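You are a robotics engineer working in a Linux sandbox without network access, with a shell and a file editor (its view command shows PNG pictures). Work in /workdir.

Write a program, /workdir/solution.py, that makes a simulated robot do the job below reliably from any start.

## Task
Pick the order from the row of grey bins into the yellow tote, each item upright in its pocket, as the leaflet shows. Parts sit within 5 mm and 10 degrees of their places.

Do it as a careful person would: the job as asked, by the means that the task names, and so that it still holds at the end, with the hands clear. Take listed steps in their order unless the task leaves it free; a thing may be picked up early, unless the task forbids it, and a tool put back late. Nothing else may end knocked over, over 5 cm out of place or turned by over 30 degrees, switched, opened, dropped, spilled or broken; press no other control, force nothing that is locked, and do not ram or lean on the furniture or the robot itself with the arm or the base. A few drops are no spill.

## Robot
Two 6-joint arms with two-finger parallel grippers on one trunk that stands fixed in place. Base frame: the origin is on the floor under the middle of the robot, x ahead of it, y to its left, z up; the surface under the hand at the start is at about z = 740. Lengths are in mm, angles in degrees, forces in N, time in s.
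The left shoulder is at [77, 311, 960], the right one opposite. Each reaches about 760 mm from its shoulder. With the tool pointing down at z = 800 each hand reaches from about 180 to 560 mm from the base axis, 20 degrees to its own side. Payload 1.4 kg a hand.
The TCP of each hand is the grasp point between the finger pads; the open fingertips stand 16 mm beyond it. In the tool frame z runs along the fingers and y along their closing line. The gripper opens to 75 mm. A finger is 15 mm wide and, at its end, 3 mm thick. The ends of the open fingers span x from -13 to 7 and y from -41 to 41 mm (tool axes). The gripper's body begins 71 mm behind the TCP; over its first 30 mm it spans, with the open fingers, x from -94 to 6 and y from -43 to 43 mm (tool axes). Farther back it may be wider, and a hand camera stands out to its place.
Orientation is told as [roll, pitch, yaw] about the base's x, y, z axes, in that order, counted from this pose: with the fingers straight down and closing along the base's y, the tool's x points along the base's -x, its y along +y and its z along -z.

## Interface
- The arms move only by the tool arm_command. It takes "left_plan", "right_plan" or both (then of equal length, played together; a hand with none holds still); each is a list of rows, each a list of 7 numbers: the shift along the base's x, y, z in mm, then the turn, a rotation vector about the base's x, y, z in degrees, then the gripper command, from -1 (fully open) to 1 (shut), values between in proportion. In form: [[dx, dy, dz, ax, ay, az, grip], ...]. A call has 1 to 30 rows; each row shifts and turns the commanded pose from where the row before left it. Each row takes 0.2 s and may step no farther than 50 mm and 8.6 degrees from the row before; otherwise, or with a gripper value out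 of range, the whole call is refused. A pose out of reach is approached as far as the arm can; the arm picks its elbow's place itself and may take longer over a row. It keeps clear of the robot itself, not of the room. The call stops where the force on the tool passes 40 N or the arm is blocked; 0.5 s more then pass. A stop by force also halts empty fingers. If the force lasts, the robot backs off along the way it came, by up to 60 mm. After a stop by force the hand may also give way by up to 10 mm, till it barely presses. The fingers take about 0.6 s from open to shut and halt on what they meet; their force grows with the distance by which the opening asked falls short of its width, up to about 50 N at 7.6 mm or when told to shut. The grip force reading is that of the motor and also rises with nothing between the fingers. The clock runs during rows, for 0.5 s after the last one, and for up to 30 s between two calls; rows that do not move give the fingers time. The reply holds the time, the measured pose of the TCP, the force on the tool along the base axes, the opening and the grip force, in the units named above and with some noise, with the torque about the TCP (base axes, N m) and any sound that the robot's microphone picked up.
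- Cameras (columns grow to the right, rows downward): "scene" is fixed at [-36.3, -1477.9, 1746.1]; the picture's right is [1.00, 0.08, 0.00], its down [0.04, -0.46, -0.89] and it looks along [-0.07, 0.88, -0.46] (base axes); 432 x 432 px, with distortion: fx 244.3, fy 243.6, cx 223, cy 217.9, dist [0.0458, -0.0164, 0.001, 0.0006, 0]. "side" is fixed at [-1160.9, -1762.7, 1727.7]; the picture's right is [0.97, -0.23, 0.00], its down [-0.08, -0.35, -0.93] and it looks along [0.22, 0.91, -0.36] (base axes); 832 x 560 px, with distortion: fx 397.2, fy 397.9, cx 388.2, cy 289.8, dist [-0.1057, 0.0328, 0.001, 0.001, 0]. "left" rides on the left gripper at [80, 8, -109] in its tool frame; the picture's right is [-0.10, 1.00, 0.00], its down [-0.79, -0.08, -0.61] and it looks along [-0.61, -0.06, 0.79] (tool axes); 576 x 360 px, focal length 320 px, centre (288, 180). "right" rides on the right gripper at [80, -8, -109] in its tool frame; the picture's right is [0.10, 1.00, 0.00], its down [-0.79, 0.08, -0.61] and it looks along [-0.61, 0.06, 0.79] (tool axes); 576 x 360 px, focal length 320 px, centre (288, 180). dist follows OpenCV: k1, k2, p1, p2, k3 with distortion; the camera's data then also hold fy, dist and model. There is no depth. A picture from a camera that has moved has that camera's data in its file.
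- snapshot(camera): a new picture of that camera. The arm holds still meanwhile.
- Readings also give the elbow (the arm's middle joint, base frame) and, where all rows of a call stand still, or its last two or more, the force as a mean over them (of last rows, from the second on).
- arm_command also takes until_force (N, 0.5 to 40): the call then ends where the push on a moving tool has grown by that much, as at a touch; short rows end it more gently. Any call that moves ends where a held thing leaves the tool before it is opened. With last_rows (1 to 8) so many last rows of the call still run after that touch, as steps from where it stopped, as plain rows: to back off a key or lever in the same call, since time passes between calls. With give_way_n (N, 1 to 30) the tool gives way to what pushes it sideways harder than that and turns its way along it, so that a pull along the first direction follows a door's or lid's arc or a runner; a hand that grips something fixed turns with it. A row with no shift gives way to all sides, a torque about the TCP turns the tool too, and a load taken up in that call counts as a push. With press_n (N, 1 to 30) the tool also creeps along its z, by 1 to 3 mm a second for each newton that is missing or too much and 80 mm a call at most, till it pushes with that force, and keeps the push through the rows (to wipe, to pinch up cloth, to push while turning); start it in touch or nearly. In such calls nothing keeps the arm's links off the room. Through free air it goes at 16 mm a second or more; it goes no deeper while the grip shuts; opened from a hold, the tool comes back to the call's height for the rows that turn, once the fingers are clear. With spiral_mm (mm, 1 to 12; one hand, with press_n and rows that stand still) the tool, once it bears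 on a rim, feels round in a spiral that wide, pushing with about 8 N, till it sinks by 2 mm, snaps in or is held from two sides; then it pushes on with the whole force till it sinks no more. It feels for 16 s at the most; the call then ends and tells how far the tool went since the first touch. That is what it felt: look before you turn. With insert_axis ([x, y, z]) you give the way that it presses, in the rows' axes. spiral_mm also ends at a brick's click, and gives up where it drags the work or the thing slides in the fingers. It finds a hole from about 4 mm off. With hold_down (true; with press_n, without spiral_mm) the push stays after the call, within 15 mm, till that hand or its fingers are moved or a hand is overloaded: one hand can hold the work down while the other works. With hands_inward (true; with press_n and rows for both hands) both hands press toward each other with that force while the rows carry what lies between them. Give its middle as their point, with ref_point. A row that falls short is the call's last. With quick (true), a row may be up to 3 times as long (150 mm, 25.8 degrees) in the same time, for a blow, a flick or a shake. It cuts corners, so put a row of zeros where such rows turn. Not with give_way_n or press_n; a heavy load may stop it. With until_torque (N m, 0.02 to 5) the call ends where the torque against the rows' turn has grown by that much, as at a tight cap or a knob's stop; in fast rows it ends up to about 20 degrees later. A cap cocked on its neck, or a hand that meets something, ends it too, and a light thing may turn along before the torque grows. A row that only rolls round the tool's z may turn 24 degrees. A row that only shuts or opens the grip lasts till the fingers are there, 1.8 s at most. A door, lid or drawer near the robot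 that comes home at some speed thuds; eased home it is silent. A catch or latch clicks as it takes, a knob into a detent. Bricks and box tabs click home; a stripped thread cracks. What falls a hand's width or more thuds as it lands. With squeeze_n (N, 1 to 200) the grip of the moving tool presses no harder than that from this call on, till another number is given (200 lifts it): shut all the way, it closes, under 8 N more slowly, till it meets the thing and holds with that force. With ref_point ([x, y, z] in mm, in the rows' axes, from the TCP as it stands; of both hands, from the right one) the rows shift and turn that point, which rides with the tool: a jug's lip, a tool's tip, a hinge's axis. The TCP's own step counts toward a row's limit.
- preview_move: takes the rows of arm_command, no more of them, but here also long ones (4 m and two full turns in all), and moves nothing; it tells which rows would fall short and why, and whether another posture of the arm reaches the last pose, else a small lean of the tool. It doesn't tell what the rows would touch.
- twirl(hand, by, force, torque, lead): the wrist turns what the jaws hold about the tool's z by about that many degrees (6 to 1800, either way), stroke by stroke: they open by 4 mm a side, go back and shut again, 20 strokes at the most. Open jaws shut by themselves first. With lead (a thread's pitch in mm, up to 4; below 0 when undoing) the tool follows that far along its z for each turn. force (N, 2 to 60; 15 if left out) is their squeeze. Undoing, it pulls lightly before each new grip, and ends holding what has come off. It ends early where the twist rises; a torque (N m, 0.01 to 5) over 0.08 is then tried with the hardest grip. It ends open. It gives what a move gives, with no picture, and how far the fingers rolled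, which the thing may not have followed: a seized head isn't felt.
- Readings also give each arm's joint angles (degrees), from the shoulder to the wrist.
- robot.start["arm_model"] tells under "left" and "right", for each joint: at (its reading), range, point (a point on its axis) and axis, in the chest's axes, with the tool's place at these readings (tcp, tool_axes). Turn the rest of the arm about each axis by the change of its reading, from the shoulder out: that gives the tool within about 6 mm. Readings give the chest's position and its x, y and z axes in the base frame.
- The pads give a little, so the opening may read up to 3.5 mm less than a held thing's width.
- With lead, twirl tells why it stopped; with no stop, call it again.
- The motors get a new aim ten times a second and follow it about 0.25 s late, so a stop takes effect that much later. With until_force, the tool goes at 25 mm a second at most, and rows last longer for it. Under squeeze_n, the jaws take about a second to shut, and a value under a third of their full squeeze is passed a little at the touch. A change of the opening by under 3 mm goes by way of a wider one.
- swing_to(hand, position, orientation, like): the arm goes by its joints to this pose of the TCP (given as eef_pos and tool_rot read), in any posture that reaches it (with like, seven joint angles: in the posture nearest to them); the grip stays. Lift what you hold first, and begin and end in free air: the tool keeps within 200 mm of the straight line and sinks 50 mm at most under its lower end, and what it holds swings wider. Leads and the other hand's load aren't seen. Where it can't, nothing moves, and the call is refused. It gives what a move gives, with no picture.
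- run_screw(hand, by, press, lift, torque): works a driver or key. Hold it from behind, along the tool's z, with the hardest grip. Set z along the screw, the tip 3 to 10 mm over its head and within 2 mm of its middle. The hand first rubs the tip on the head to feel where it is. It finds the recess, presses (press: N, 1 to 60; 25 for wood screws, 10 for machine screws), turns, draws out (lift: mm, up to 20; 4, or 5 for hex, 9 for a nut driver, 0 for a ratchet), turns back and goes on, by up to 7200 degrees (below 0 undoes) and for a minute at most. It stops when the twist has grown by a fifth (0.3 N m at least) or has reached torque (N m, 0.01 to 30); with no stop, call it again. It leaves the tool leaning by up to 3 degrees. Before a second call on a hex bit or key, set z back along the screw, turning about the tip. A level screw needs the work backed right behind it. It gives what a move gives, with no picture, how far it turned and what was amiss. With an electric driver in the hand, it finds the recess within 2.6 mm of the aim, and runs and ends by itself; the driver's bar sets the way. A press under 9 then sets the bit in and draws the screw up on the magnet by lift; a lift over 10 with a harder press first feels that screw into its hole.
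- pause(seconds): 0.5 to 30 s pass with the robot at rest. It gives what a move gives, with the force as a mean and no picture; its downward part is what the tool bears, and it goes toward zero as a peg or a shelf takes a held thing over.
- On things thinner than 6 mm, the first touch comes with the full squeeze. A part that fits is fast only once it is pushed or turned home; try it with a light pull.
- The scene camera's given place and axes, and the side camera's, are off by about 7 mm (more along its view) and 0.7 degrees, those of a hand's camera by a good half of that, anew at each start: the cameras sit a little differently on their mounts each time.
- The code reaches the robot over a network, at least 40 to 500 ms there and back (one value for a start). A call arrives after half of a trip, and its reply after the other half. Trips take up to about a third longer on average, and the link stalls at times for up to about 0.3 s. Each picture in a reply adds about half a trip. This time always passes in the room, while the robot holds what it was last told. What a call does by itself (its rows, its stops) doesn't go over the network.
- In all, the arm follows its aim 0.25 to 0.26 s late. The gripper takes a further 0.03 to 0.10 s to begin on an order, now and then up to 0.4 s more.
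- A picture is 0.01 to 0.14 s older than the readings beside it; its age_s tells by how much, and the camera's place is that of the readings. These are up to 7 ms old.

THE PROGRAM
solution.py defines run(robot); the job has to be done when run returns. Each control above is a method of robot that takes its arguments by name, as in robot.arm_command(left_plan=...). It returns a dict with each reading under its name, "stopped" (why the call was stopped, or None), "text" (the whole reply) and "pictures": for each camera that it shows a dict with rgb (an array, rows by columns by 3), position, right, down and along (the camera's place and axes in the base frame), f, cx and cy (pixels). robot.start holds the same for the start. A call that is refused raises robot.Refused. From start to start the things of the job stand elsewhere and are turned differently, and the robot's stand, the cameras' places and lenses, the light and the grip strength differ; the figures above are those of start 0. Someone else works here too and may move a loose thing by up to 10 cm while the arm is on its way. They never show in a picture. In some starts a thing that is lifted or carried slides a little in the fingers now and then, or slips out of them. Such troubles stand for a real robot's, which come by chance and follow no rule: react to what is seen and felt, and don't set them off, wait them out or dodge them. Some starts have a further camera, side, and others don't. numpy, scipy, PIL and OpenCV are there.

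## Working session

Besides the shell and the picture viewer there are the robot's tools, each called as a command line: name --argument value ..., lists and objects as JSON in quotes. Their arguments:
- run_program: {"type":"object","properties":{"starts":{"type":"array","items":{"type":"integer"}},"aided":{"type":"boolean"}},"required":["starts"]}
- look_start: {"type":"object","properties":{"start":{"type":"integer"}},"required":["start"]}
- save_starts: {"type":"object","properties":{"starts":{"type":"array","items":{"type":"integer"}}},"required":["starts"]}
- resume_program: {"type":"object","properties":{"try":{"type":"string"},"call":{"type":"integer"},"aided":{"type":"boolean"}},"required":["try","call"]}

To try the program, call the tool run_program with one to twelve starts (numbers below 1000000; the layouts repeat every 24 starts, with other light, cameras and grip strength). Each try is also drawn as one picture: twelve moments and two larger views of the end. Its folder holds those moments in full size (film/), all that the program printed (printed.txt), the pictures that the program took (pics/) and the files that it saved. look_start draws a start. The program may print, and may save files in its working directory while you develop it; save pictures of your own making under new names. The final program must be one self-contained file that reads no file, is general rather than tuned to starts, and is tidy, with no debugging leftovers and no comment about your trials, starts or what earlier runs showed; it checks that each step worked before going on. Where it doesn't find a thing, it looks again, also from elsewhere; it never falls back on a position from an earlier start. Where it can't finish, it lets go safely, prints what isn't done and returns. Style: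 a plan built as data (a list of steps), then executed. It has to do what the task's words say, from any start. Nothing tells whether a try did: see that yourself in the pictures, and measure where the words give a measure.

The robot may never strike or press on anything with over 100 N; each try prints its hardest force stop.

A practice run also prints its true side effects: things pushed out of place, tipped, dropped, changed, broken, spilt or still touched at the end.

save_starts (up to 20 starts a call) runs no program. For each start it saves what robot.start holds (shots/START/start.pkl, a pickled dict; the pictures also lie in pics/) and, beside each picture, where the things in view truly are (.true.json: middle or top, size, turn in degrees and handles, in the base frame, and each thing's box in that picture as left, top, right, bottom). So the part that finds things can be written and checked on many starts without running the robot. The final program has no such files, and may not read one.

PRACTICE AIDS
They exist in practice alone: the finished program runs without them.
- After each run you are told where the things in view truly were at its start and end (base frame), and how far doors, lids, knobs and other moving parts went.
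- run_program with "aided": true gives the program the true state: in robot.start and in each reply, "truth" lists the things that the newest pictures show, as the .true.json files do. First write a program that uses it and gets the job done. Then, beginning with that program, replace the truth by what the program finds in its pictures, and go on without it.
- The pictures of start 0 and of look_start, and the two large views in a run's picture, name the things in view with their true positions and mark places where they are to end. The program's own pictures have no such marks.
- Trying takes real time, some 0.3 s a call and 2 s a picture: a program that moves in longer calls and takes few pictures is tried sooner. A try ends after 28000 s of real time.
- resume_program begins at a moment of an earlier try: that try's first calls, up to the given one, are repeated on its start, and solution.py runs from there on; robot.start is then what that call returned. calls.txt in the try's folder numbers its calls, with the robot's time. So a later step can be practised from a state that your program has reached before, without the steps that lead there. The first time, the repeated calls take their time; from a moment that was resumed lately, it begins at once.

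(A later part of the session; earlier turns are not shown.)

```bash
cd /workdir && sed -n 331,600p src/c_see.py
```

```text
    if fit.match > 0.7:
        return fit
    starts = [shift(z=-sunk) @ tool @ turn(1, angle) @ inverse(tool) @ thing.pose
              for sunk in (0, 12, 24) for angle in (-20, -10, 0, 10, 20)]
    slid = fit_from(best_of(map(fit_from, starts)).pose)
    return slid if slid.match > max(fit.match + 0.15, 0.65) else fit


# ---------------------------------------------------------------------------------------------
# Finding things in views from above
# ---------------------------------------------------------------------------------------------

def table_grid(cell, around=None, radius=0.0):
    """Places on the table that the arms can reach, or those around one place."""
    low, high = ((170, -720), (840, 720)) if around is None else (around - radius, around + radius)
    return np.stack(np.meshgrid(*(np.arange(a, b, cell) for a, b in zip(low, high))), -1)


def from_above(picture, image, grid, height, camera):
    """An image as it would look from above, if all of it lay at one height."""
    points = np.dstack([grid, np.full(grid.shape[:2], height)])
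    return sample(image, picture.project(points, inverse(camera)))


def stencil(kind, yaw, cell, border):
    """The signed distance from a turned footprint, on a small grid around it."""
    count = int((np.hypot(*kind.half) + border) / cell)
    steps = np.arange(-count, count + 1) * cell
    return outline_distance(kind, np.stack(np.meshgrid(steps, steps), -1) @ turn(2, yaw)[:2, :2])


def correlate(image, kernel):
    return cv2.filter2D(image, -1, kernel.astype(np.float32), borderType=cv2.BORDER_CONSTANT)


def spot_tote(picture, tilts=((0, 0),), around=None):
    """Search for the yellow rim around dark foam, trying the camera at some tilts.

    Gives the score and the tote's pose as it seems from where the camera is believed to be.
    """
    cell, camera = 5.0, picture.camera
    grid = table_grid(cell, around, 330.0)
    yellow = cv2.GaussianBlur(np.minimum(picture.tint(TOTE) / 30, 1), (0, 0), 1.5) * picture.free(0)
    kernels = {}
    for yaw in np.arange(60.0, 121.0, 4.0):
        distance = stencil(TOTE, yaw, cell, 10)
        rim, foam = np.exp(-((distance + 4) / 6) ** 2), np.exp(-((distance + 24) / 6) ** 2)
        kernels[yaw] = rim / rim.sum() - foam / foam.sum()
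    best = (0.0, None)
    for tilt in tilts:
        tilted = shift(*camera[:3, 3]) @ nudge((0, 0, 0, *tilt, 0)) @ shift(*-camera[:3, 3]) @ camera
        top = from_above(picture, yellow, grid, TABLE + TOTE.height, tilted)
        for yaw, kernel in kernels.items():
            _, score, _, (column, row) = cv2.minMaxLoc(correlate(top, kernel))
            if score > best[0]:
                best = (score, camera @ inverse(tilted) @ standing(*grid[row, column], TABLE, yaw))
    return best


def search_tote(picture):
    """Fit the tote, either way round, to a picture whose camera may be some degrees off."""
    score, pose = spot_tote(picture)
    if score < 0.15:
        return Fit(None, 0.0, None)
    _, pose = spot_tote(picture, [(roll, pitch) for roll in range(-6, 7, 3) for pitch in range(-6, 10, 3)], pose[:2, 3])
    return best_of(trace(picture, Thing(TOTE, pose @ turn(2, flip)), [], ANYWHERE_NEAR, 10) for flip in (0, 180))


def top_view(pictures, grid, height):
    """The pictures merged at one height: colour, edge directions, and where any of them saw."""
    colour, edges, weights = 0.0, 0.0, 0.0
    for picture in pictures:
        camera = picture.camera
        layers = np.dstack([cv2.GaussianBlur(picture.rgb, (0, 0), 0.6), picture.free(8)])
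        top = from_above(picture, layers, grid, height, camera)
        dx, dy = (cv2.Sobel(np.sqrt(top[..., :3]), -1, *order, scale=1 / 8) for order in ((1, 0), (0, 1)))
        xx, yy, xy = (dx * dx).sum(-1), (dy * dy).sum(-1), (dx * dy).sum(-1)
        drop = camera[2, 3] - height
        steep = drop / np.sqrt(((grid - camera[:2, 3]) ** 2).sum(-1) + drop ** 2)
        weight = (cv2.erode(top[..., 3], None) * np.maximum(steep - 0.2, 0) ** 2).astype(np.float32)[..., None]
        colour = colour + weight * top[..., :3]
        edges = edges + weight * np.dstack([xx - yy, 2 * xy]) / (xx + yy + 0.1)[..., None]
        weights = weights + weight
    return colour / (weights + 1e-9), edges / (weights + 1e-9), (weights[..., 0] > 1e-4).astype(np.float32)


def top_scores(kind, view, cell):
    """For each place, how well the top of this kind fits there, and at which yaw."""
    colour, edges, seen = view
    if kind is BIN:
        yaws = np.arange(57.0, 124.0, 3.0)
    else:
        yaws = np.arange(0.0, 1 if kind.round else 90 if kind.half[0] == kind.half[1] else 180, 7.5)
    fitting = tint_of(colour, kind) / 20 if kind.hue else 1.5 - np.ptp(colour, axis=2) / 25
    fitting = np.clip(fitting, 0, 1) * seen
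    scores = []
    for yaw in yaws:
        distance = stencil(kind, yaw, cell, 6) + (BIN_WALL / 2 if kind is BIN else 0)
        dy, dx = np.gradient(distance / cell)
        line, face = np.exp(-(distance / 1.5) ** 2), distance < -3

        def along(part):
            part = part / part.sum()
            return (correlate(edges[..., 0], part * (dx * dx - dy * dy))
                    + correlate(edges[..., 1], part * 2 * dx * dy)) / np.maximum(correlate(seen, part), 0.7)

        if kind is BIN:
            sides = [along(line * (dx * x + dy * y > 0.7)) for x, y in ((1, 0), (0, 1), (-1, 0), (0, -1))]
            scores.append((np.mean(sides, 0) + np.min(sides, 0)) / 2)
        else:
            scores.append(along(line) * np.clip(correlate(fitting, face / face.sum()) / 0.6, 0, 1) ** 2)
    return np.max(scores, 0), yaws[np.argmax(scores, 0)]


def tops_of(kind, pictures, around=None, radius=0.0):
    """Things of this kind that the pictures may show, with their scores, the best first."""
    cell = 2.5 if kind is BIN else 2.0
    grid = table_grid(cell, around, radius)
    height = TABLE + kind.height + (0.0 if kind is BIN else BIN_FLOOR / 2)
    scores, yaws = top_scores(kind, top_view(pictures, grid, height), cell)
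    peaks = (scores > 0.3) & (scores == cv2.dilate(scores, np.ones((9, 9), np.uint8)))
    return sorted(((score, Thing(kind, standing(*xy, TABLE, yaw)))
                   for score, xy, yaw in zip(scores[peaks], grid[peaks], yaws[peaks])), key=lambda top: -top[0])


def stands_in(thing, container):
    return outline_distance(container.kind, carry(inverse(container.pose), thing.pose[None, :3, 3]))[0] < 0


def overlaps(thing, other):
    points, _ = outline(thing.kind, 10.0, -8.0)
    points = carry(inverse(other.pose) @ thing.pose, points)
    return stands_in(thing, other) or outline_distance(other.kind, points).min() < 0


def grounded(thing, world):
    """The thing's pose, upright on the table or on the floor of the bin that it stands in."""
    raised = any(other.kind is BIN and stands_in(thing, other) for other in world)
    return standing(*thing.xy, TABLE + BIN_FLOOR * raised, thing.yaw)


def clearest(pictures, thing, world, count):
    """Those of the pictures that show most of a thing, and from nearest."""
    return sorted(pictures, key=lambda picture: len(visible_edges(picture, thing, world)[0])
                  / apart(picture.camera, thing.pose))[-count:]


def confirm(thing, pictures, world):
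    """Fit a standing thing to the pictures that show it best; gives the share of its edges found."""
    thing.pose = grounded(thing, world)
    fits = [trace(picture, thing, world, ON_THE_TABLE, 6) for picture in clearest(pictures, thing, world, 3)]
    fits = [fit for fit in fits if fit.sighting]
    if not fits:
        return 0.0
    weights = [len(fit.sighting.points) ** 2 + 1 for fit in fits]
    change = np.average([six_of(inverse(thing.pose) @ fit.pose) for fit in fits], 0, weights)
    thing.pose = thing.pose @ nudge(change)
    thing.pose = grounded(thing, world)
    return np.average([fit.match for fit in fits], 0, weights)


def find_bins(pictures, tote):
    bins = []
    for score, candidate in tops_of(BIN, pictures):
        if score > 0.38 and candidate.xy[0] < tote.xy[0] and not any(overlaps(candidate, other) for other in [tote, *bins]):
            bins.append(candidate)
    return bins


def find_goods(wanted, pictures, world, around=None, radius=0.0):
    """Standing goods, where nothing is known to stand; wanted tells how many of each kind.

    More than that are only believed where they show clearly.
    """
    def free(thing, others):
        return not any(other.kind is not BIN and overlaps(thing, other) for other in others)

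    candidates = []
    for kind, count in wanted.items():
        tops = []
        for score, thing in tops_of(kind, pictures, around, radius):
            thing.pose = grounded(thing, world)
            in_a_bin = thing.pose[2, 3] > TABLE
            if len(tops) < count + 4 and free(thing, world + tops) and (kind in ORDERED_GOODS or in_a_bin):
                tops.append(thing)
                candidates.append((score * (0.4 + confirm(thing, pictures, world) if kind.hue else 1.0), thing))
    found = []
    for score, thing in sorted(candidates, key=lambda candidate: -candidate[0]):
        expected = sum(other.kind is thing.kind for other in found) < wanted[thing.kind]
        if score > (0.38 if expected else 0.7) and free(thing, world + found):
            thing.score = score  # DEV
            found.append(thing)
    return found


# ---------------------------------------------------------------------------------------------
# Finding a thing that has fallen
# ---------------------------------------------------------------------------------------------

def colour_field(kind, pictures, world, points):
    """How well the pictures agree that these points have a kind's colour; -1 within known solids."""
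    bins = [thing for thing in world if thing.kind is BIN]
    votes, views = 0.0, 0.7
    for picture in pictures:
        camera, free = picture.camera, picture.free(3)
        for thing in world:
            if thing.kind not in (BIN, TOTE):
                ring = outline(thing.kind, 10.0, 3.0)[0]
                corners = carry(inverse(camera) @ thing.pose, np.vstack([ring, ring + (thing.kind.height + 3) * UP]))
                if corners[:, 2].min() > 20:
                    cv2.fillConvexPoly(free, cv2.convexHull(picture.project(corners, np.eye(4)).astype(np.int32)), 0)
        pixels = picture.project(points, inverse(camera))
        seen = sample(free, pixels) > 0.5
        seen[seen] = ~hidden(points[seen], camera[:3, 3], bins)
        strength = picture.tint(kind) / (picture.rgb.max(2) + 10)
        votes += seen * sample(cv2.GaussianBlur(np.clip(7 * strength - 1.4, 0, 1), (0, 0), 1.5), pixels)
        views += seen
    solids = [solid_distance(thing, points) for thing in world if thing.kind is not TOTE]
    return np.where(np.min([points[..., 2] - TABLE, *solids], 0) < -1, -1.0, votes / views)


def fallen_guesses(kind, pictures, world, around, radius):
    """Poses in which a thing of this kind fills a patch of its colour, the best first."""
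    cell = 8.0 if around is None else 5.0
    grid = table_grid(cell, around, radius)
    heights = TABLE + np.arange(-cell, 150.0, cell)
    points = np.concatenate([np.dstack([grid, np.full(grid.shape[:2], height)]) for height in heights])
    field = colour_field(kind, pictures, world, points).reshape(len(heights), *grid.shape[:2])
    cells = np.argsort(-ndimage.uniform_filter(field, int(36 / cell)), axis=None)[:500]
    middles, indices = points.reshape(-1, 3)[cells], np.transpose(np.unravel_index(cells, field.shape))
    rings = [outline(kind, 12.0, grow)[0] for grow in (-3.0, -11.0)]
    body = np.concatenate([ring + (height - kind.height / 2) * UP for ring in rings
                           for low, high in kind.bands for height in np.arange(high - 4, low, -12.0)])
    guesses = []
    for tilt in range(0, 181, 15):
        for heading in np.linspace(0, 360, int(1 + 23 * np.sin(np.radians(tilt))), endpoint=False):
            for spin in (0.0,) if kind.round else np.arange(0.0, period_of(kind), 45.0):
                turned = turn(2, heading) @ turn(1, tilt) @ turn(2, spin)
                places = indices[:, None] + carry(turned, body)[:, ::-1] / cell
                scores = ndimage.map_coordinates(field, places.T, order=0).mean(0)
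                guesses.append((scores.max(), shift(*middles[scores.argmax()]) @ turned @ shift(z=-kind.height / 2)))
    return [pose for score, pose in sorted(guesses, key=lambda guess: -guess[0]) if score > 0.25]


def trace_jointly(pictures, thing, world):
    """Fit a thing in any pose to several pictures; gives the share of its edges found."""
    def residuals(change):
        pose = thing.pose @ nudge(change * TUMBLED)
        return np.concatenate([change, *(softened(misses(sighting, view @ pose), 1.5) for sighting, view in seen)])

    for reach in (10, 5, 3):
        fits = [trace(picture, thing, world, TUMBLED * reach / 10, reach) for picture in pictures]
        seen = [(fit.sighting, inverse(fit.sighting.picture.camera)) for fit in fits if fit.match > 0.25]
        thing.pose = thing.pose @ nudge(least_squares(residuals, np.zeros(6), method="lm").x * TUMBLED)
    fits = [trace(picture, thing, world, TUMBLED / 12, 2) for picture in pictures]
    counts = [len(visible_edges(picture, thing, world)[0]) for picture in pictures]
    return np.dot([fit.match for fit in fits], counts) / (sum(counts) + 20)


def find_fallen(kind, pictures, world, around=None, radius=0.0):
    """A thing of this kind in whatever pose, where nothing is known to be; None if there is none."""
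    tried, best = [], (0.4, None)
    for pose in fallen_guesses(kind, pictures, world, around, radius):
        if len(tried) < 4 and all(np.linalg.norm(six_of(inverse(other) @ pose)[3:]) > 28 for other in tried):
            tried.append(pose)
            for thing in (Thing(kind, pose, fallen=True), Thing(kind, pose @ shift(z=kind.height) @ turn(0, 180.0), fallen=True)):
                match = trace_jointly(clearest(pictures, thing, world, 4), thing, world)
                best = max(best, (match, thing), key=lambda found: found[0])
    return best[1]
```

```bash
cd /workdir && cat src/d_plan.py; cat hooks.py; cat build.sh
```

```text
# ---------------------------------------------------------------------------------------------
# Choosing grips
# ---------------------------------------------------------------------------------------------

HOVER = 40.0                    # how far above its goal the tool is aimed
PICK_PLAY = (22.0, 14.0)        # what the opening may exceed the width by, to take a thing
RELEASE_PLAY = 9.0
RELEASE_RISES = (0.0, 7.0, 14.0)    # how far above a pocket's floor a thing may be let go
REGRIP_COST = 10.0

Grip = namedtuple("Grip", "lean depth quarter")
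# A way to stand at a thing: the tool's pose, the fingers' opening, and what speaks against it.
Stance = namedtuple("Stance", "cost tool opening rise")


@dataclass
class Load:
    """What a hand holds; hold is the tool's pose in the thing's frame."""
    thing: Thing
    hold: np.ndarray
    width: float


def hand_spheres(opening, side):
    """Centres and radii, in the tool frame, of spheres that cover the hand and its fingers' way."""
    camera = shift(88.5, 9 * side, -120) @ turn(1, -37.5)
    corners = np.array([(x, y, z) for x in (-9, 9) for y in (-9, 9) for z in (-9, 9)], float)
    spheres = [(*corner, 7) for corner in carry(camera, corners)]
    spheres += [(65, 9 * side, -124, 12), (40, 9 * side, -125, 12), (-20, 0, -150, 48)]
    spheres += [(x, y, z, 4) for x, z in ((8, -64), (-25, -64), (8, -100)) for y in range(-60, 61, 20)]
    for z, back, thickness in zip(FINGER_Z, FINGER_BACK, FINGER_THICKNESS):
        outer = opening / 2 + FINGER_PAD + thickness
        points = [(x, outer) for x in np.linspace(FINGER_FRONT, max(back, -30), 4)]
        if z > -35:
            points += [(x, y) for x in (FINGER_FRONT, back)[:1 + (z > 0)]
                       for y in np.linspace(opening / 2 - 10, outer, 3, endpoint=False)]
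        spheres += [(x, sign * y, z, 0) for x, y in points for sign in (-1, 1)]
    spheres = np.array(spheres, float)
    return spheres[:, :3], spheres[:, 3]


def clearance(arm, tools, opening, obstacles):
    """The hand's distance from the nearest obstacle, at each of these poses."""
    centres, radii = hand_spheres(opening, arm.side)
    points = carry(tools, centres)
    middles = carry(tools, np.array([[30.0, 0.0, -55.0]]))[:, 0, :2]
    nearest = (points[..., 2] - radii - TABLE).min(-1)
    for thing in obstacles:
        near = np.linalg.norm(middles - thing.xy, axis=1) < 125 + np.hypot(*thing.kind.half)
        if near.any():
            distance = (solid_distance(thing, points[near]) - radii).min(-1)
            nearest[near] = np.minimum(nearest[near], distance)
    return nearest


def pose_costs(arm, tools, opening, obstacles):
    """How bad each tool pose is, for its joints and its clearance; infinite if it won't do."""
    costs = np.full(len(tools), np.inf)
    room = np.where(tools[:, 1, 3] * arm.side > -260, arm.joint_room(tools), 0.0)
    able = np.flatnonzero(room > 1.5)
    room[able] = np.minimum(room[able], arm.joint_room(shift(z=HOVER) @ tools[able]) + 1.0)
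    able = np.flatnonzero(room > 1.5)
    if len(able):
        free = np.minimum(clearance(arm, tools[able], opening, obstacles), arm.body_room(tools[able]) + 4.0)
        wrist_side = arm.joints_for(tools[able])[:, 4]
        costs[able] = np.where(free > 1.0, 12 * np.exp(-free / 3) + 4 * np.exp(-room[able] / 6)
                               + (wrist_side / 45) ** 2, np.inf)
        for failed in arm.misgivings:
            costs[able] += 5 * np.exp(-((six_of(inverse(failed) @ tools[able]) / 20) ** 2).sum(1))
    return costs


def stances(arm, kind, poses, holds, width, obstacles, purpose):
    """The best stance for each pose of a thing and each hold, to "take", "insert" or "stand" it."""
    if purpose == "take":
        options = [(0.0, min(width + play, FULL_OPENING), 1.5 * rank) for rank, play in enumerate(PICK_PLAY)]
    else:
        options = [(rise, width + RELEASE_PLAY, rise / 3) for rise in RELEASE_RISES if purpose == "insert" or not rise]
    spins = turn(2, np.arange(0.0, 360.0, period_of(kind)))
    tools = poses[:, None, None] @ spins @ holds[:, None]
    costs = np.concatenate([pose_costs(arm, (shift(z=rise) @ tools).reshape(-1, 4, 4), opening, obstacles)
                            .reshape(tools.shape[:3]) + extra for rise, opening, extra in options], -1)
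    option, spin = np.divmod(costs.argmin(-1), len(spins))
    rises, openings, _ = np.array(options).T[:, option]
    tools = np.take_along_axis(tools, spin[..., None, None, None], 2)[:, :, 0]
    return Stance(costs.min(-1), shift(z=rises) @ tools, openings, rises)


def stance(arm, kind, pose, hold, width, obstacles, purpose):
    return Stance(*(part[0, 0] for part in stances(arm, kind, pose[None], hold[None], width, obstacles, purpose)))


def grips_for(kind):
    quarters = (0, 90) if period_of(kind) == 180 else (0,)
    return [Grip(lean, depth, quarter) for quarter in quarters for lean in range(0, 71, 5) for depth in (6, 12, 18, 25, 32)]


def width_in(kind, grip):
    return 2.0 * kind.half[1 if grip.quarter == 0 else 0]


def hold_of(kind, grip):
    return tool_pose(0.0, 0.0, kind.height - grip.depth, grip.quarter, grip.lean)


def grip_costs(arms, kind, poses, obstacles, purpose, wanted=True):
    """The cost of each wanted grip of each arm at each of these poses of a thing."""
    grips = grips_for(kind)
    costs = np.full((len(poses), len(arms), len(grips)), np.inf)
    own = np.array([(grip.lean / 85) ** 2 + 1.0 * np.exp((12 - grip.depth) / 7) for grip in grips])
    for arm, its_costs, its_wanted in zip(arms, costs.swapaxes(0, 1), np.broadcast_to(wanted, costs.shape[1:])):
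        for quarter in (0, 90):
            chosen = [index for index, grip in enumerate(grips) if grip.quarter == quarter and its_wanted[index]]
            if chosen:
                holds = np.array([hold_of(kind, grips[index]) for index in chosen])
                width = width_in(kind, grips[chosen[0]])
                its_costs[:, chosen] = stances(arm, kind, poses, holds, width, obstacles, purpose).cost
    return costs + own


def free_spots(kind, surface, obstacles):
    """Poses where a thing can stand for a while, within the known part of the table."""
    places = table_grid(25.0).reshape(-1, 2)
    places = places[[cv2.pointPolygonTest(surface, tuple(place), True) > 25 for place in places]]
    points = np.c_[places, np.full(len(places), TABLE + 25)]
    gap = np.min([solid_distance(thing, points) if thing.kind is not BIN else
                  abs(outline_distance(BIN, carry(inverse(thing.pose), points)) + BIN_WALL / 2) - BIN_WALL / 2
                  for thing in obstacles], 0)
    yaws = (0.0,) if kind.round else np.arange(0.0, period_of(kind), 15.0)
    return np.array([grounded(Thing(kind, standing(*place, TABLE, yaw)), obstacles)
                     for place in places[gap > np.hypot(*kind.half) + 12] for yaw in yaws])


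# ===== development hooks (not part of the final program) =====
import pickle as _pk, time as _time, traceback as _tb, sys as _sys
np.set_printoptions(precision=1, suppress=True, linewidth=200)
_LOG = []; _REC = []; _ST = {'truth': {}, 'n': 0, 'pic': 0, 'clock': 0}
def _log(*a): _LOG.append(f"[{_ST['n']:3d} {_ST['clock']:5.0f}] " + ' '.join(str(x) for x in a))
class _Robot:
    def __init__(s, r): s.r = r; s.start = r.start; s.Refused = r.Refused
    def arm_command(s, **k):
        _ST['n'] += 1
        o = s.r.arm_command(**k); _ST['clock'] = o.get('clock', 0)
        extra = [l for l in o['text'].split('\n') if not l.startswith(('left_', 'right_', 'clock', 'chest')) and 'allow a turn' not in l]
        if extra or o['stopped']: _log('   reply', (o['stopped'] or str(extra))[:150])
        return o
    def snapshot(s, **k):
        _ST['n'] += 1; _ST['file'] = _ST.get('file', -1) + 1; o = s.r.snapshot(**k); _ST['last_truth'] = o.get('truth'); return o
_look = Arm.look
def _look2(s):
    n0 = _ST['n']; p = _look(s)
    if _ST['n'] > n0 + 2: _log('  shots', _ST['n'] - n0)
    _ST['pic'] += 1; p.number = _ST['pic']; p.truth = _ST['last_truth']
    _REC.append(dict(n=p.number, file=_ST['file'], call=_ST['n'], arm=s.name, joints=p.joints, flaws=s.flaws.copy(), opening=p.opening, truth=p.truth, fits=[],
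                     hold=s.load and (s.load.thing.kind.name, s.load.hold.copy()), world=[(t.kind.name, t.pose.copy(), t.pocket) for t in _ST['job'].world]))
    return p
Arm.look = _look2
_trace = trace
def trace(picture, thing, others, spread, reach, held=False):
    pivot = picture.tool if held else None; f = _trace(picture, thing, others, spread, reach, held); who = _sys._getframe(1).f_code.co_name
    if not who.startswith(('<list', 'confirm', 'sight_f', 'fit_from', '<gen', 'calibrate_on', 'trace_j', 'find_f')):
        pv = shift(*thing.pose[:3, 3]) if pivot is None else pivot
        ch = six_of(inverse(pv) @ f.pose @ inverse(thing.pose) @ pv)
        _log('  trace', who, 'pic', picture.number, thing.kind.name[:7], f'match {f.match:.2f}', 'n', len(f.sighting.points) if f.sighting else 0, 'change', ch, 'at', f.pose[:3, 3])
        _REC[picture.number - 1]['fits'].append((who, thing.kind.name, thing.pose.copy(), f.pose.copy(), f.match, pivot is not None, thing.pocket))
    return f
def _wrap(cls, name, before=None, after=None):
    if not hasattr(cls, name): return
    fn = getattr(cls, name)
    def w(s, *a, **k):
        if before: _log(name, *before(s, *a, **k))
        t = _time.process_time(); r = fn(s, *a, **k)
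        if after: _log(name, *after(s, r, *a, **k), f'cpu {_time.process_time()-t:.1f}')
        return r
    setattr(cls, name, w)
def _things(w): return ' '.join(f"{t.kind.name[:3]}({t.xy[0]:.0f},{t.xy[1]:.0f},{t.yaw:.0f}|{getattr(t,'score',0):.2f})" for t in w)
_err = lambda arm, g: (arm.name[0], 'miss', (arm.pose - g)[:3, 3], six_of(inverse(g) @ arm.pose)[3:], 'F', arm.reading('wrist_force'), 'q', arm.read_joints(arm.read_pose()).round(0))
_wrap(Job, 'take_stock', after=lambda s, r, *a: (_things(s.world),))
_wrap(Job, 'get_bearings', after=lambda s, r: ('\n', *(str(a.flaws.round(2).tolist()) + '\n' for a in s.arms)))
_calibrate = calibrate
def calibrate(arms, tote, sightings, fingers):
    _calibrate(arms, tote, sightings, fingers)
    _log('calibrate', len(fingers), ' '.join(f"{s.picture.number}:{np.median(abs(misses(s, inverse(s.picture.camera) @ tote.pose))):.1f}" for s in sightings), tote.xy)
_wrap(Job, 'fill', before=lambda s, k, *a: ('=========', k.name, *a))
_wrap(Job, 'refresh', after=lambda s, r, *a: (_things(r), 'loose', sum(len(s.loose(k)) for k in ORDERED_GOODS)))
_wrap(Job, 'hardest_pocket', after=lambda s, r, o: (len(o), round(r, 1)))
_wrap(Job, 'hook_for', after=lambda s, r, a, b, w, *k: (b.kind.name, b.xy, w, _plan(a, r, s.without(b))))
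_wrap(Job, 'lower_into', after=lambda s, r, *a: (r,))
_wrap(Job, 'bring_over', after=lambda s, r, arm, p, purpose, *a: (purpose, r and _plan(arm, r[0], s.world)))
_wrap(Job, 'choose_grip', after=lambda s, r, t, p: (p, r[0].name, *r[1:]))
_wrap(Job, 'stand_aside', after=lambda s, r, *a: (_things(s.world[-1:]),))
_wrap(Job, 'insert', after=lambda s, r, *a: (bool(r),))
_wrap(Arm, 'settle', after=lambda s, r, g, *a: _err(s, g))
_wrap(Arm, 'feel_to', after=lambda s, r, g, *a, **k: ('near' if r < 4 else f'SHORT {r:.0f}', *_err(s, g)))
_wrap(Arm, 'set_fingers', after=lambda s, r, o: (s.name[0], o, s.reading('width'), s.reading('finger_force')))
def _plan(arm, r, obstacles):
    return f"cost {r.cost:.1f} open {r.opening} rise {r.rise} {r.tool[:3, 3]} hd {yaw_of(r.tool @ turn(1, 180)):.0f} lean {180 - tilt_of(r.tool):.0f} clear {clearance(arm, r.tool[None], r.opening, obstacles)} room {arm.joint_room(r.tool):.1f}"
_stance = stance
def stance(*a):
    r = _stance(*a); _log('  stance', a[-1], _plan(a[0], r, a[5])); return r
_trace_held = trace_held
def trace_held(picture, thing, others):
    f = _trace_held(picture, thing, others); c = six_of(inverse(thing.pose) @ f.pose)
    _log('  SLID' if np.linalg.norm(c[:3]) > 7 or np.linalg.norm(c[3:]) > 6 else '  held', 'pic', picture.number, f'match {f.match:.2f} tilt {tilt_of(thing.pose):.0f}', c)
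    _REC[picture.number - 1]['fits'].append(('check_load', thing.kind.name, thing.pose, f.pose, f.match, True, None))
    return f
_init = Job.__init__
def _init2(s, robot): _init(s, robot); _ST['job'] = s
Job.__init__ = _init2
_print = print
def print(*a): _log('PRINT', *a); _print(*a)
_run = run
def run(robot):
    try: _run(_Robot(robot))
    except Exception: _log(_tb.format_exc()); _print(_tb.format_exc()[-600:])
    finally:
        _log('end cpu', _time.process_time())
        open('log.txt', 'w').write('\n'.join(_LOG) + '\n')
        _pk.dump(dict(rec=_REC, mounts={a.name: a.mount for a in _ST['job'].arms}, flaws={a.name: a.flaws for a in _ST['job'].arms}), open('rec.pkl', 'wb'))
#!/bin/bash
# build.sh -> clean solution.py ; build.sh dev -> with logging hooks
cd /workdir; cat src/[a-z]_*.py > solution.py
[ "$1" = dev ] && cat hooks.py >> solution.py
python3 -m py_compile solution.py && wc -l solution.py
```

```bash
cd /workdir && sed -n 1,300p src/e_job.py
```

```text
# ---------------------------------------------------------------------------------------------
# The steps
# ---------------------------------------------------------------------------------------------

# Views of the whole table: inward heading, distance from the first joint's axis, height, lean.
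SURVEY_VIEWS = ((-35, 280, 1020, 6), (-15, 380, 1020, 14), (-8, 240, 1000, 0),
                (10, 380, 1020, 14), (18, 260, 1000, 0), (42, 300, 1010, 5))
# Views of the tote, to calibrate on: the fingers' opening, the distance short of its middle,
# height, lean, inward twist.
TOTE_VIEWS = ((75, 130, 935, 12, -20), (75, 90, 905, 30, 10), (0, 130, 895, 45, -20), (0, 200, 910, 58, 0))

EASY_REACH = 6.0                # the cost of a pocket up to which tote and bins stay where they are
MOST_PULL = 44.0
HOOK_PLAY = 3.0
TRIES = 5


class Job:
    """What is known of the table, and the steps that change it."""

    def __init__(self, robot):
        self.arms = [Arm(robot, "left"), Arm(robot, "right")]
        self.tote = None
        self.homes = None
        self.surface = None
        self.world = []
        self.asides = cycle((0.0, 9.0, -8.0))

    def without(self, thing):
        return [other for other in self.world if other is not thing]

    def loose(self, kind):
        return [thing for thing in self.world if thing.kind is kind and not thing.pocket]

    def empty_pockets(self, kind):
        """The farthest comes first, as the hand has to reach over the nearer ones."""
        filled = {thing.pocket for thing in self.world}
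        pockets = [pocket for pocket, its_kind in POCKETS.items() if its_kind is kind and pocket not in filled]
        return sorted(pockets, key=lambda pocket: -pocket_pose(self.tote.pose, pocket)[0, 3])

    def place_tote(self, pose):
        self.tote.pose = pose
        for thing in self.world:
            if thing.pocket:
                thing.pose = pocket_pose(pose, thing.pocket)

    def park(self, arms):
        for arm in arms:
            inward, *rest = SURVEY_VIEWS[0]
            goal = arm.polar_pose(-arm.side * inward, *rest)
            if apart(arm.pose, goal) > 30:
                arm.travel(goal)

    def make_way_for(self, arm):
        self.park([other for other in self.arms if other is not arm])

    def nearer_arm(self, xy):
        return min(self.arms, key=lambda arm: arm.bearing(xy)[1])

    # ----- Looking -----

    def sweep(self):
        """Pictures of the whole table from both hands, each time from other headings."""
        pictures, aside = [], next(self.asides)
        for arm in self.arms:
            self.make_way_for(arm)
            arm.rise()
            arm.opening = 0.0
            for inward, *rest in SURVEY_VIEWS:
                arm.travel(arm.polar_pose(-arm.side * (inward + aside), *rest))
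                pictures.append(arm.look())
        return pictures

    def tote_view(self, arm, back, z, lean, twist):
        heading, distance = arm.bearing(self.tote.xy)
        poses = np.array([arm.polar_pose(heading, distance - back - more, z, lean, -arm.side * twist)
                          for more in range(0, 250, 5)])
        return poses[np.minimum(arm.joint_room(poses), 6.0).argmax()]

    def calibrate_on(self, pictures, fingers):
        """Calibrate on those of the pictures that show the tote and agree about it."""
        fits = [trace(picture, self.tote, [], ANYWHERE_NEAR, 25) for picture in pictures]
        sightings = [fit.sighting for fit in fits if fit.match > 0.75 and len(fit.sighting.points) > 60]
        while all(sum(sighting.picture.arm is arm for sighting in sightings) > len(pictures) / 10 for arm in self.arms):
            calibrate(self.arms, self.tote, sightings, fingers)
            errors = [np.median(abs(misses(sighting, inverse(sighting.picture.camera) @ self.tote.pose)))
                      for sighting in sightings]
            if max(errors) < 1.5:
                return
            del sightings[np.argmax(errors)]
        raise Failure("the views of the tote do not agree")

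    def get_bearings(self):
        """Find the tote, calibrate both arms on it, and find what else stands on the table."""
        pictures = self.sweep()
        fits = [fit for fit in map(search_tote, pictures) if fit.match > 0.88]
        fits.sort(key=lambda fit: len(fit.sighting.points))
        best = list({fit.sighting.picture.arm: fit for fit in fits}.values())
        if len(best) < 2 or abs(wrap(yaw_of(best[0].pose) - yaw_of(best[1].pose))) > 20:
            raise Failure("the tote does not show well enough")
        self.tote = Thing(TOTE, standing(*fits[-1].pose[:2, 3], TABLE, yaw_of(fits[-1].pose)))
        fingers = [sighting for arm in self.arms for sighting in sight_fingers(arm.first_picture)]
        calibrate(self.arms, self.tote, [fit.sighting for fit in best], fingers)
        self.calibrate_on(pictures, fingers)
        close_ups = []
        for arm in reversed(self.arms):
            self.make_way_for(arm)
            for opening, *view in TOTE_VIEWS:
                arm.opening = opening
                arm.travel(self.tote_view(arm, *view))
                close_ups.append(arm.look())
                fingers += sight_fingers(close_ups[-1]) if opening else []
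        self.calibrate_on(pictures + close_ups, fingers)
        self.take_stock(pictures)
        self.homes = np.array([box.xy for box in [self.tote, *self.loose(BIN)]])
        corners = [carry(thing.pose, outline(thing.kind, 20.0)[0])[:, :2] for thing in self.world]
        self.surface = cv2.convexHull(np.concatenate(corners).astype(np.float32))

    def take_stock(self, pictures):
        """Find the bins, and all goods that are not in their pockets yet."""
        self.world = [self.tote] + [thing for thing in self.world if thing.pocket]
        self.world += find_bins(pictures, self.tote)
        wanted = {**{kind: len(self.empty_pockets(kind)) for kind in ORDERED_GOODS}, **dict.fromkeys(OTHER_GOODS, 1)}
        self.world += find_goods(wanted, pictures, self.world)

    def look_at_tote(self, arm):
        """Bring the tote's place up to date, as it may have been moved; gives the picture."""
        self.make_way_for(arm)
        arm.rise()
        arm.opening = 0.0
        for twist, higher in ((0.0, 0.0), (25.0, 40.0), (-25.0, 40.0)):
            arm.travel(shift(z=higher) @ arm.view_of(self.tote.pose[:3, 3] + 30 * UP, twist, 10.0))
            picture = arm.look()
            if self.find_tote(picture):
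                return picture
        raise Failure("the tote does not show well enough")

    def look_again(self):
        pictures = self.sweep()
        self.look_at_tote(self.nearer_arm(self.tote.xy))
        self.take_stock(pictures)

    def count_goods(self):
        """Everything that the order needs has to be found before the hands go among the goods."""
        for looks_left in (2, 1, 0):
            missing = [kind.name for kind in ORDERED_GOODS if len(self.loose(kind)) < len(self.empty_pockets(kind))]
            if not missing:
                return
            if looks_left:
                self.look_again()
        raise Failure("not found: " + ", ".join(missing))

    def in_the_way(self, picture):
        """What may hide something in a picture: the things on the table, and the load."""
        load = picture.arm.load
        return self.world + ([Thing(load.thing.kind, picture.tool @ inverse(load.hold))] if load else [])

    def find_tote(self, picture):
        """Fit the tote to a picture; tells whether it shows well enough for that."""
        known = standing(*self.tote.xy, TABLE, self.tote.yaw)
        self.place_tote(known)
        fit = trace(picture, self.tote, self.in_the_way(picture), ON_THE_TABLE, 10)
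        if fit.match < 0.7:
            _, pose = spot_tote(picture, around=self.tote.xy)
            if pose is not None:
                self.place_tote(pose @ turn(2, 180.0 * (abs(wrap(yaw_of(pose) - self.tote.yaw)) > 90)))
                fit = best_of([fit, trace(picture, self.tote, self.in_the_way(picture), ON_THE_TABLE, 15)])
        self.place_tote(fit.pose if fit.match > 0.6 else known)
        return fit.match > 0.6

    def refresh(self, pictures, around):
        """Bring the loose goods around a place up to date; gives those that were seen."""
        near = [thing for kind in ORDERED_GOODS for thing in self.loose(kind)
                if np.linalg.norm(thing.xy - around) < 150]
        wanted = {kind: sum(thing.kind is kind for thing in near) for kind in ORDERED_GOODS if self.empty_pockets(kind)}
        found = find_goods(wanted, pictures, [thing for thing in self.world if thing not in near], around, 185.0)
        ways = np.array([[min(apart(thing.pose, other.pose), 125.0) if thing.kind is other.kind else 125.0
                          for other in found] for thing in near]).reshape(len(near), len(found))
        seen = []
        for row, column in zip(*linear_sum_assignment(np.sqrt(ways))):
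            if ways[row, column] < 125:
                near[row].pose = found[column].pose
                seen.append(near[row])
        self.world += [other for other in found if not any(other.pose is thing.pose for thing in seen)]
        return seen

    def find_again(self, thing):
        """Look at a thing and its neighbours, as they may have been moved."""
        arm, pictures = self.nearer_arm(thing.xy), []
        self.make_way_for(arm)
        arm.rise()
        arm.opening = FULL_OPENING
        for twist, higher in ((0.0, 0.0), (25.0, 40.0), (-25.0, 40.0)):
            arm.travel(shift(z=higher) @ arm.view_of(thing.pose[:3, 3] + 70 * UP, twist, higher / 4))
            pictures.append(arm.look())
            if thing in self.refresh(pictures, thing.xy.copy()):
                return
        self.world.remove(thing)
        raise Failure(f"the {thing.kind.name} is no longer where it was")

    def has_slid(self, arm, picture):
        """Bring the hold up to date; tells whether the load has slid in the fingers."""
        load, tool = arm.load, picture.tool
        known = tool @ inverse(load.hold)
        fit = trace_held(picture, Thing(load.thing.kind, known), self.world)
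        change = six_of(inverse(known) @ fit.pose)
        slid = np.linalg.norm(change[:3]) > 7 or np.linalg.norm(change[3:]) > 6
        if fit.match < 0.6:
            return False
        load.hold = inverse(known @ nudge(change if slid else change / 3)) @ tool
        return slid

    def sits_right(self, thing, picture):
        fit = trace(picture, thing, self.world, IN_A_POCKET, 10)
        return fit.match > 0.55 and apart(middle_of(Thing(thing.kind, fit.pose)), middle_of(thing)) < 10

    # ----- Deciding -----

    def insert_costs(self, kind, pockets, obstacles):
        poses = np.array([pocket_pose(self.tote.pose, pocket) for pocket in pockets])
        return grip_costs(self.arms, kind, poses, obstacles, "insert")

    def hardest_pocket(self, obstacles):
        """The cost of the hardest pocket, as they are filled in their turn."""
        costs = []
        for kind in ORDERED_GOODS:
            obstacles = [thing for thing in obstacles if thing.kind is not kind]
            for pocket in self.empty_pockets(kind):
                costs.append(self.insert_costs(kind, [pocket], obstacles).min())
                obstacles.append(Thing(kind, pocket_pose(self.tote.pose, pocket)))
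        return max(costs)

    def onward_costs(self, kind, pocket, obstacles):
        """Free spots to change the grip at, and the cost of going on from each to the pocket."""
        insert = self.insert_costs(kind, [pocket], obstacles)[0]
        spots = free_spots(kind, self.surface, obstacles)
        easiest = insert <= np.sort(insert, axis=None)[7]
        onward = grip_costs(self.arms, kind, spots, obstacles, "take", easiest & np.isfinite(insert)) + insert
        onward = onward.min((1, 2))
        best = np.argsort(onward)[:np.clip(np.isfinite(onward).sum(), 1, 200)]
        return spots[best], onward[best]

    def choose_thing(self, kind):
        """The thing for the next pocket, such that the rest of its kind have good ways too."""
        things, pockets = self.loose(kind), self.empty_pockets(kind)
        takes = [grip_costs(self.arms, kind, thing.pose[None], self.without(thing), "take")[0] for thing in things]
        costs = np.array([[min((take + insert).min(), take.min() + insert.min() + REGRIP_COST, 1e3)
                           for take in takes] for insert in self.insert_costs(kind, pockets, self.world)])
        costs[0] *= 1.5
        rows, columns = linear_sum_assignment(costs[:len(things)])
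        return things[columns[0]], pockets[rows[0]]

    def choose_grip(self, thing, pocket):
        """The arm and the grip that bring the thing into the pocket, or else to a spot on the way."""
        kind, others = thing.kind, self.without(thing)
        take = grip_costs(self.arms, kind, thing.pose[None], others, "take")[0]
        insert = self.insert_costs(kind, [pocket], others)[0]
        costs = take + insert
        if costs.min() > take.min() + insert.min() + REGRIP_COST:
            spots, onward = self.onward_costs(kind, pocket, others)
            wanted = np.isfinite(take) & [grip.depth == 25 and grip.lean % 10 == 0 for grip in grips_for(kind)]
            stand = grip_costs(self.arms, kind, spots, others, "stand", wanted | (take == take.min()))
            costs = np.minimum(costs, take + (stand + onward[:, None, None]).min(0) + REGRIP_COST / 2)
        if not np.isfinite(costs.min()):
            raise Failure(f"there is no way to bring the {kind.name} into its pocket")
        arm, grip = np.unravel_index(costs.argmin(), costs.shape)
        return self.arms[arm], grips_for(kind)[grip], (take + insert)[arm, grip] == costs.min()

    # ----- Bringing the pockets within reach -----

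    def outside(self, box):
        return [thing for thing in self.world if not stands_in(thing, box)]

    def room_to_pull(self, box):
        """How much farther the tote or a bin may come toward the robot."""
        ways = np.arange(0.0, MOST_PULL, 1.0)
        rims = carry(shift(-ways) @ box.pose, outline(box.kind, 5.0)[0] + 30 * UP)
        gaps = np.min([solid_distance(thing, rims).min(1) for thing in self.outside(box)], 0)
        home = self.homes[np.linalg.norm(self.homes - box.xy, axis=1).argmin()]
        allowed = np.linalg.norm(box.xy - np.outer(ways, (1, 0)) - home, axis=1) < MOST_PULL
        return ways[np.append(allowed & ((gaps > 4) | (gaps > gaps[0])), False)[1:].argmin()]

    def hook_for(self, arm, box, way, places, depth):
        """A stance with the shut fingers just inside the near wall, at one of these places along it."""
        frame = standing(*box.xy, TABLE + box.kind.height - depth, wrap(box.yaw + 90, 180))
        along, twist, lean = np.reshape(np.meshgrid(places, np.arange(-30, 46, 15), np.arange(0, 46, 2)), (3, -1))
        inside = HOOK_PLAY + depth * np.tan(np.radians(lean)) + BIN_WALL - box.kind.half[1]
        tools = (frame @ tool_pose(inside, along * arm.side, 0.0, -twist * arm.side, lean)
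                 @ shift(-FINGER_FRONT, 0.0, -FINGER_Z[0]))
        costs = [pose_costs(arm, shift(-part) @ tools, 0.0, self.outside(box) if part else self.without(box))
                 for part in np.linspace(0, way, 4)]
        costs = np.max(costs, 0) + lean / 15 + abs(along - np.mean(places)) / 30
        return Stance(costs.min(), tools[costs.argmin()], 0.0, 0.0)

    def pull(self, box):
        """Pull the tote with both hands, or a bin with one; tells whether there was a way to."""
        way = self.room_to_pull(box)
        if box is self.tote:
```

```bash
cd /workdir && sed -n 301,560p src/e_job.py
```

```text
            arms, places, depth = self.arms, np.arange(100, 161, 10), TOTE.height - FOAM_TOP
        else:
            arms, places, depth = [self.nearer_arm(box.xy)], np.arange(-40, 41, 5), 18.0
        hooks = [self.hook_for(arm, box, way, places, depth) for arm in arms]
        if way < 5 or any(np.isinf(hook.cost) for hook in hooks):
            return False
        self.park(self.arms)
        for arm, hook in zip(arms, hooks):
            arm.opening = hook.opening
            arm.travel(shift(z=HOVER + depth) @ hook.tool)
            arm.settle(shift(z=depth + 6) @ hook.tool)
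            if arm.feel_to(shift(z=-2.0) @ hook.tool) > 10:
                raise Failure(f"the fingers did not get into the {box.kind.name}")
        goals = [shift(-way - HOOK_PLAY) @ arm.pose for arm in arms]
        for _ in range(2):
            play(arms, [arm.line(goal) for arm, goal in zip(arms, goals)], until_force=TOUCHES[-1])
        for offset in (shift(6.0, 0.0, 3.0), shift(z=HOVER)):
            play(arms, [arm.line(offset @ arm.pose) for arm in arms])
        if box is self.tote:
            self.place_tote(shift(-0.7 * way) @ box.pose)
            self.look_at_tote(self.nearer_arm(box.xy))
        else:
            self.look_again()
        return True

    def ease_reach(self):
        """While some pocket is hard to get at, draw a bin that is in the way, or the tote, nearer."""
        for _ in range(5):
            hardest = self.hardest_pocket(self.world)
            if hardest < EASY_REACH:
                return
            in_the_way = [box for box in self.loose(BIN) if self.hardest_pocket(self.outside(box)) < hardest - 2]
            if not any(self.pull(box) for box in [*in_the_way, self.tote]):
                return

    # ----- Handling the goods -----

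    def aim_at(self, arm, thing, tool):
        """Hover over a stance at a thing until the pictures agree; gives the thing's pose as seen."""
        seen, relative = thing.pose, inverse(thing.pose) @ tool
        height = max(tool[2, 3] + HOVER, thing.pose[2, 3] + thing.kind.height + 24)
        arm.travel(at_height(tool, height))
        for _ in range(3):
            fit = trace(arm.look(), Thing(thing.kind, seen), self.without(thing), AS_AIMED, 20)
            if fit.match < 0.35 or np.linalg.norm(fit.pose[:2, 3] - thing.xy) > 14:
                break
            before, seen = seen, standing(*fit.pose[:3, 3], yaw_of(fit.pose))
            arm.settle(at_height(seen @ relative, height), 1.5)
            if np.linalg.norm(seen[:2, 3] - before[:2, 3]) < 4:
                return seen
        raise Failure(f"the {thing.kind.name} is not where it was seen")

    def take(self, arm, thing, grip):
        kind, others = thing.kind, self.without(thing)
        hold, width = hold_of(kind, grip), width_in(kind, grip)
        plan = stance(arm, kind, thing.pose, hold, width, others, "take")
        self.make_way_for(arm)
        arm.rise()
        arm.opening = plan.opening
        arm.misgivings.append(plan.tool)
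        goal = self.aim_at(arm, thing, plan.tool) @ inverse(thing.pose) @ plan.tool
        if arm.feel_to(goal) > 7.0:
            raise Failure(f"the hand met something on its way to the {kind.name}")
        arm.settle(goal, 1.2)
        arm.set_fingers(0.0)
        if not -4.0 < arm.reading("width") - width < 0.5:
            arm.set_fingers(plan.opening)
            raise Failure(f"the fingers did not close on the {kind.name}")
        arm.misgivings.pop()
        hold = hold @ inverse(nudge(six_of(inverse(arm.pose) @ goal) * (1, 0, 1, 0, 1, 0)))
        arm.load = Load(thing, hold, width)
        self.world.remove(thing)
        arm.rise()

    def bring_over(self, arm, poses, purpose, costs=0.0):
        """Hold the load upright above the best of these poses, planning anew if it slides.

        Gives the stance and a picture from there, or None if this hold doesn't allow any.
        """
        load = arm.load
        for _ in range(4):
            plans = stances(arm, load.thing.kind, poses, load.hold[None], load.width, self.world, purpose)
            totals = plans.cost[:, 0] + costs
            if not np.isfinite(totals.min()):
                break
            plan = Stance(*(part[totals.argmin(), 0] for part in plans))
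            target = plan.tool @ inverse(load.hold)
            arm.travel(at_height(plan.tool, CARRY_HEIGHT))
            if self.has_slid(arm, arm.look()):
                continue
            left = arm.feel_to(shift(z=HOVER + 4 - plan.rise) @ target @ load.hold)
            picture = arm.look()
            if self.has_slid(arm, picture):
                continue
            if left > 10:
                raise Failure(f"the {load.thing.kind.name} met something on its way down")
            return plan._replace(tool=target @ load.hold), picture
        return None

    def let_go(self, arm, opening):
        """Open the fingers and draw back a little; gives the thing, where it was left."""
        load, arm.load = arm.load, None
        load.thing.pose = arm.pose @ inverse(load.hold)
        load.thing.pose = grounded(load.thing, self.world)
        self.world.append(load.thing)
        arm.set_fingers(opening)
        return load.thing

    def stand_aside(self, arm, pocket):
        """Stand the load on a free spot, if possible one from which the pocket can be reached."""
        kind = arm.load.thing.kind
        spots, onward = self.onward_costs(kind, pocket, self.world)
        arrival = (self.bring_over(arm, spots, "stand", onward)
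                   or self.bring_over(arm, free_spots(kind, self.surface, self.world), "stand"))
        if not arrival:
            raise Failure(f"there is no free spot for the {kind.name}")
        plan, _ = arrival
        arm.settle(shift(z=14.0) @ plan.tool, 1.5)
        if arm.feel_to(shift(z=-4.0) @ plan.tool) > 14.0:
            arm.misgivings.append(plan.tool)
            raise Failure(f"the {kind.name} met something as it was put down")
        self.let_go(arm, plan.opening)
        arm.rise()

    def lower_into(self, arm, plan, picture):
        """Lower the load from above a pocket; tells whether it went in."""
        seat, tote = inverse(self.tote.pose) @ plan.tool, self.tote
        for looks_left in (1, 0):
            fit = trace(picture, tote, self.in_the_way(picture), CLOSE_BY, 8)
            if fit.match < 0.4 and len(visible_edges(picture, tote, self.in_the_way(picture))[0]) > 50:
                return False
            before, tote = tote, Thing(TOTE, fit.pose if fit.match > 0.7 else tote.pose)
            goal = tote.pose @ seat
            arm.settle(shift(z=HOVER - 4 - plan.rise) @ goal)
            if apart(before.pose @ seat, goal) < 4 or not looks_left:
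                break
            picture = arm.look()
        depth = FOAM_TOP - POCKET_FLOOR - plan.rise
        arm.feel_to(shift(z=depth - 9.0) @ goal)
        for _ in range(3):
            arm.feel_to(at_height(arm.pose, max(arm.pose[2, 3] - 12.0, goal[2, 3] - 1.5)))
            miss = (arm.pose - goal)[:3, 3]
            if np.hypot(*miss[:2]) > 6.5 or np.linalg.norm(six_of(inverse(goal) @ arm.pose)[3:]) > 2.2:
                return False
            if miss[2] < 4.0:
                break
        return miss[2] < 0.25 * depth + 2.0

    def insert(self, arm, pocket):
        """Put the load into the pocket; gives the thing, or None if this grip doesn't do."""
        for tries_left in (2, 1, 0):
            arrival = self.bring_over(arm, pocket_pose(self.tote.pose, pocket)[None], "insert")
            if not arrival:
                break
            if self.lower_into(arm, *arrival):
                thing = self.let_go(arm, arrival[0].opening)
                thing.pose, thing.pocket = pocket_pose(self.tote.pose, pocket), pocket
                return thing
            arm.misgivings.append(arrival[0].tool)
            if tries_left:
                self.look_at_tote(arm)
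        return None

    def check_pocket(self, arm, thing):
        """See from above that a thing stands in its pocket."""
        if self.sits_right(thing, self.look_at_tote(arm)):
            return
        for twist in (25.0, -25.0):
            arm.travel(arm.view_of(thing.pose[:3, 3] + 70 * UP, twist, 10.0))
            if self.sits_right(thing, arm.look()):
                return
        self.world.remove(thing)
        raise Failure(f"the {thing.kind.name} does not stand in its pocket")

    def fill(self, kind):
        """Bring one thing of this kind into its pocket, changing the grip on the way if need be."""
        for _ in range(3):
            if not self.loose(kind):
                self.look_again()
            if not self.loose(kind):
                raise Failure(f"no {kind.name} is to be seen")
            thing, pocket = self.choose_thing(kind)
            self.find_again(thing)
            arm, grip, direct = self.choose_grip(thing, pocket)
            self.take(arm, thing, grip)
            if direct and self.insert(arm, pocket):
                return self.check_pocket(arm, thing)
            self.stand_aside(arm, pocket)
        raise Failure(f"the {kind.name} does not get into its pocket")

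    def free_hands(self):
        """Put down whatever is held: on a free spot, or failing that where it was taken."""
        for arm in self.arms:
            try:
                if arm.load:
                    self.stand_aside(arm, self.empty_pockets(arm.load.thing.kind)[0])
            except Failure as trouble:
                print(trouble)
            if arm.load:
                tool = arm.load.thing.pose @ arm.load.hold
                arm.travel(at_height(tool, CARRY_HEIGHT))
                arm.feel_to(shift(z=-4.0) @ tool)
                self.let_go(arm, arm.load.width + RELEASE_PLAY)
            arm.rise()

    def recover(self):
        """After some trouble, free the hands and see how things stand now."""
        self.free_hands()
        if self.world:
            self.look_again()

    def clear_hands(self):
        self.free_hands()
        self.park(self.arms)


Step = namedtuple("Step", "text action arguments")
LAST_STEP = Step("take the hands clear", Job.clear_hands, ())


def build_plan():
    plan = [Step("find the tote and the goods", Job.get_bearings, ()),
            Step("count the goods", Job.count_goods, ()),
            Step("have the pockets within reach", Job.ease_reach, ())]
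    for kind, pockets in LEAFLET:
        plan += [Step(f"put {kind.name} {number + 1} into its pocket", Job.fill, (kind,))
                 for number in range(len(pockets))]
    return plan


def carry_out(robot, job, step):
    """Try a step a few times; tells whether it worked."""
    for attempt in range(TRIES):
        try:
            if attempt:
                job.recover()
            step.action(job, *step.arguments)
            return True
        except (Failure, robot.Refused) as trouble:
            print(f"{step.text}: {trouble}")
    return False


def run(robot):
    job, plan = Job(robot), build_plan()
    while plan and carry_out(robot, job, plan[0]):
        plan.pop(0)
    if not carry_out(robot, job, LAST_STEP):
        plan.append(LAST_STEP)
    for step in plan:
        print(f"Not done: {step.text}")
```

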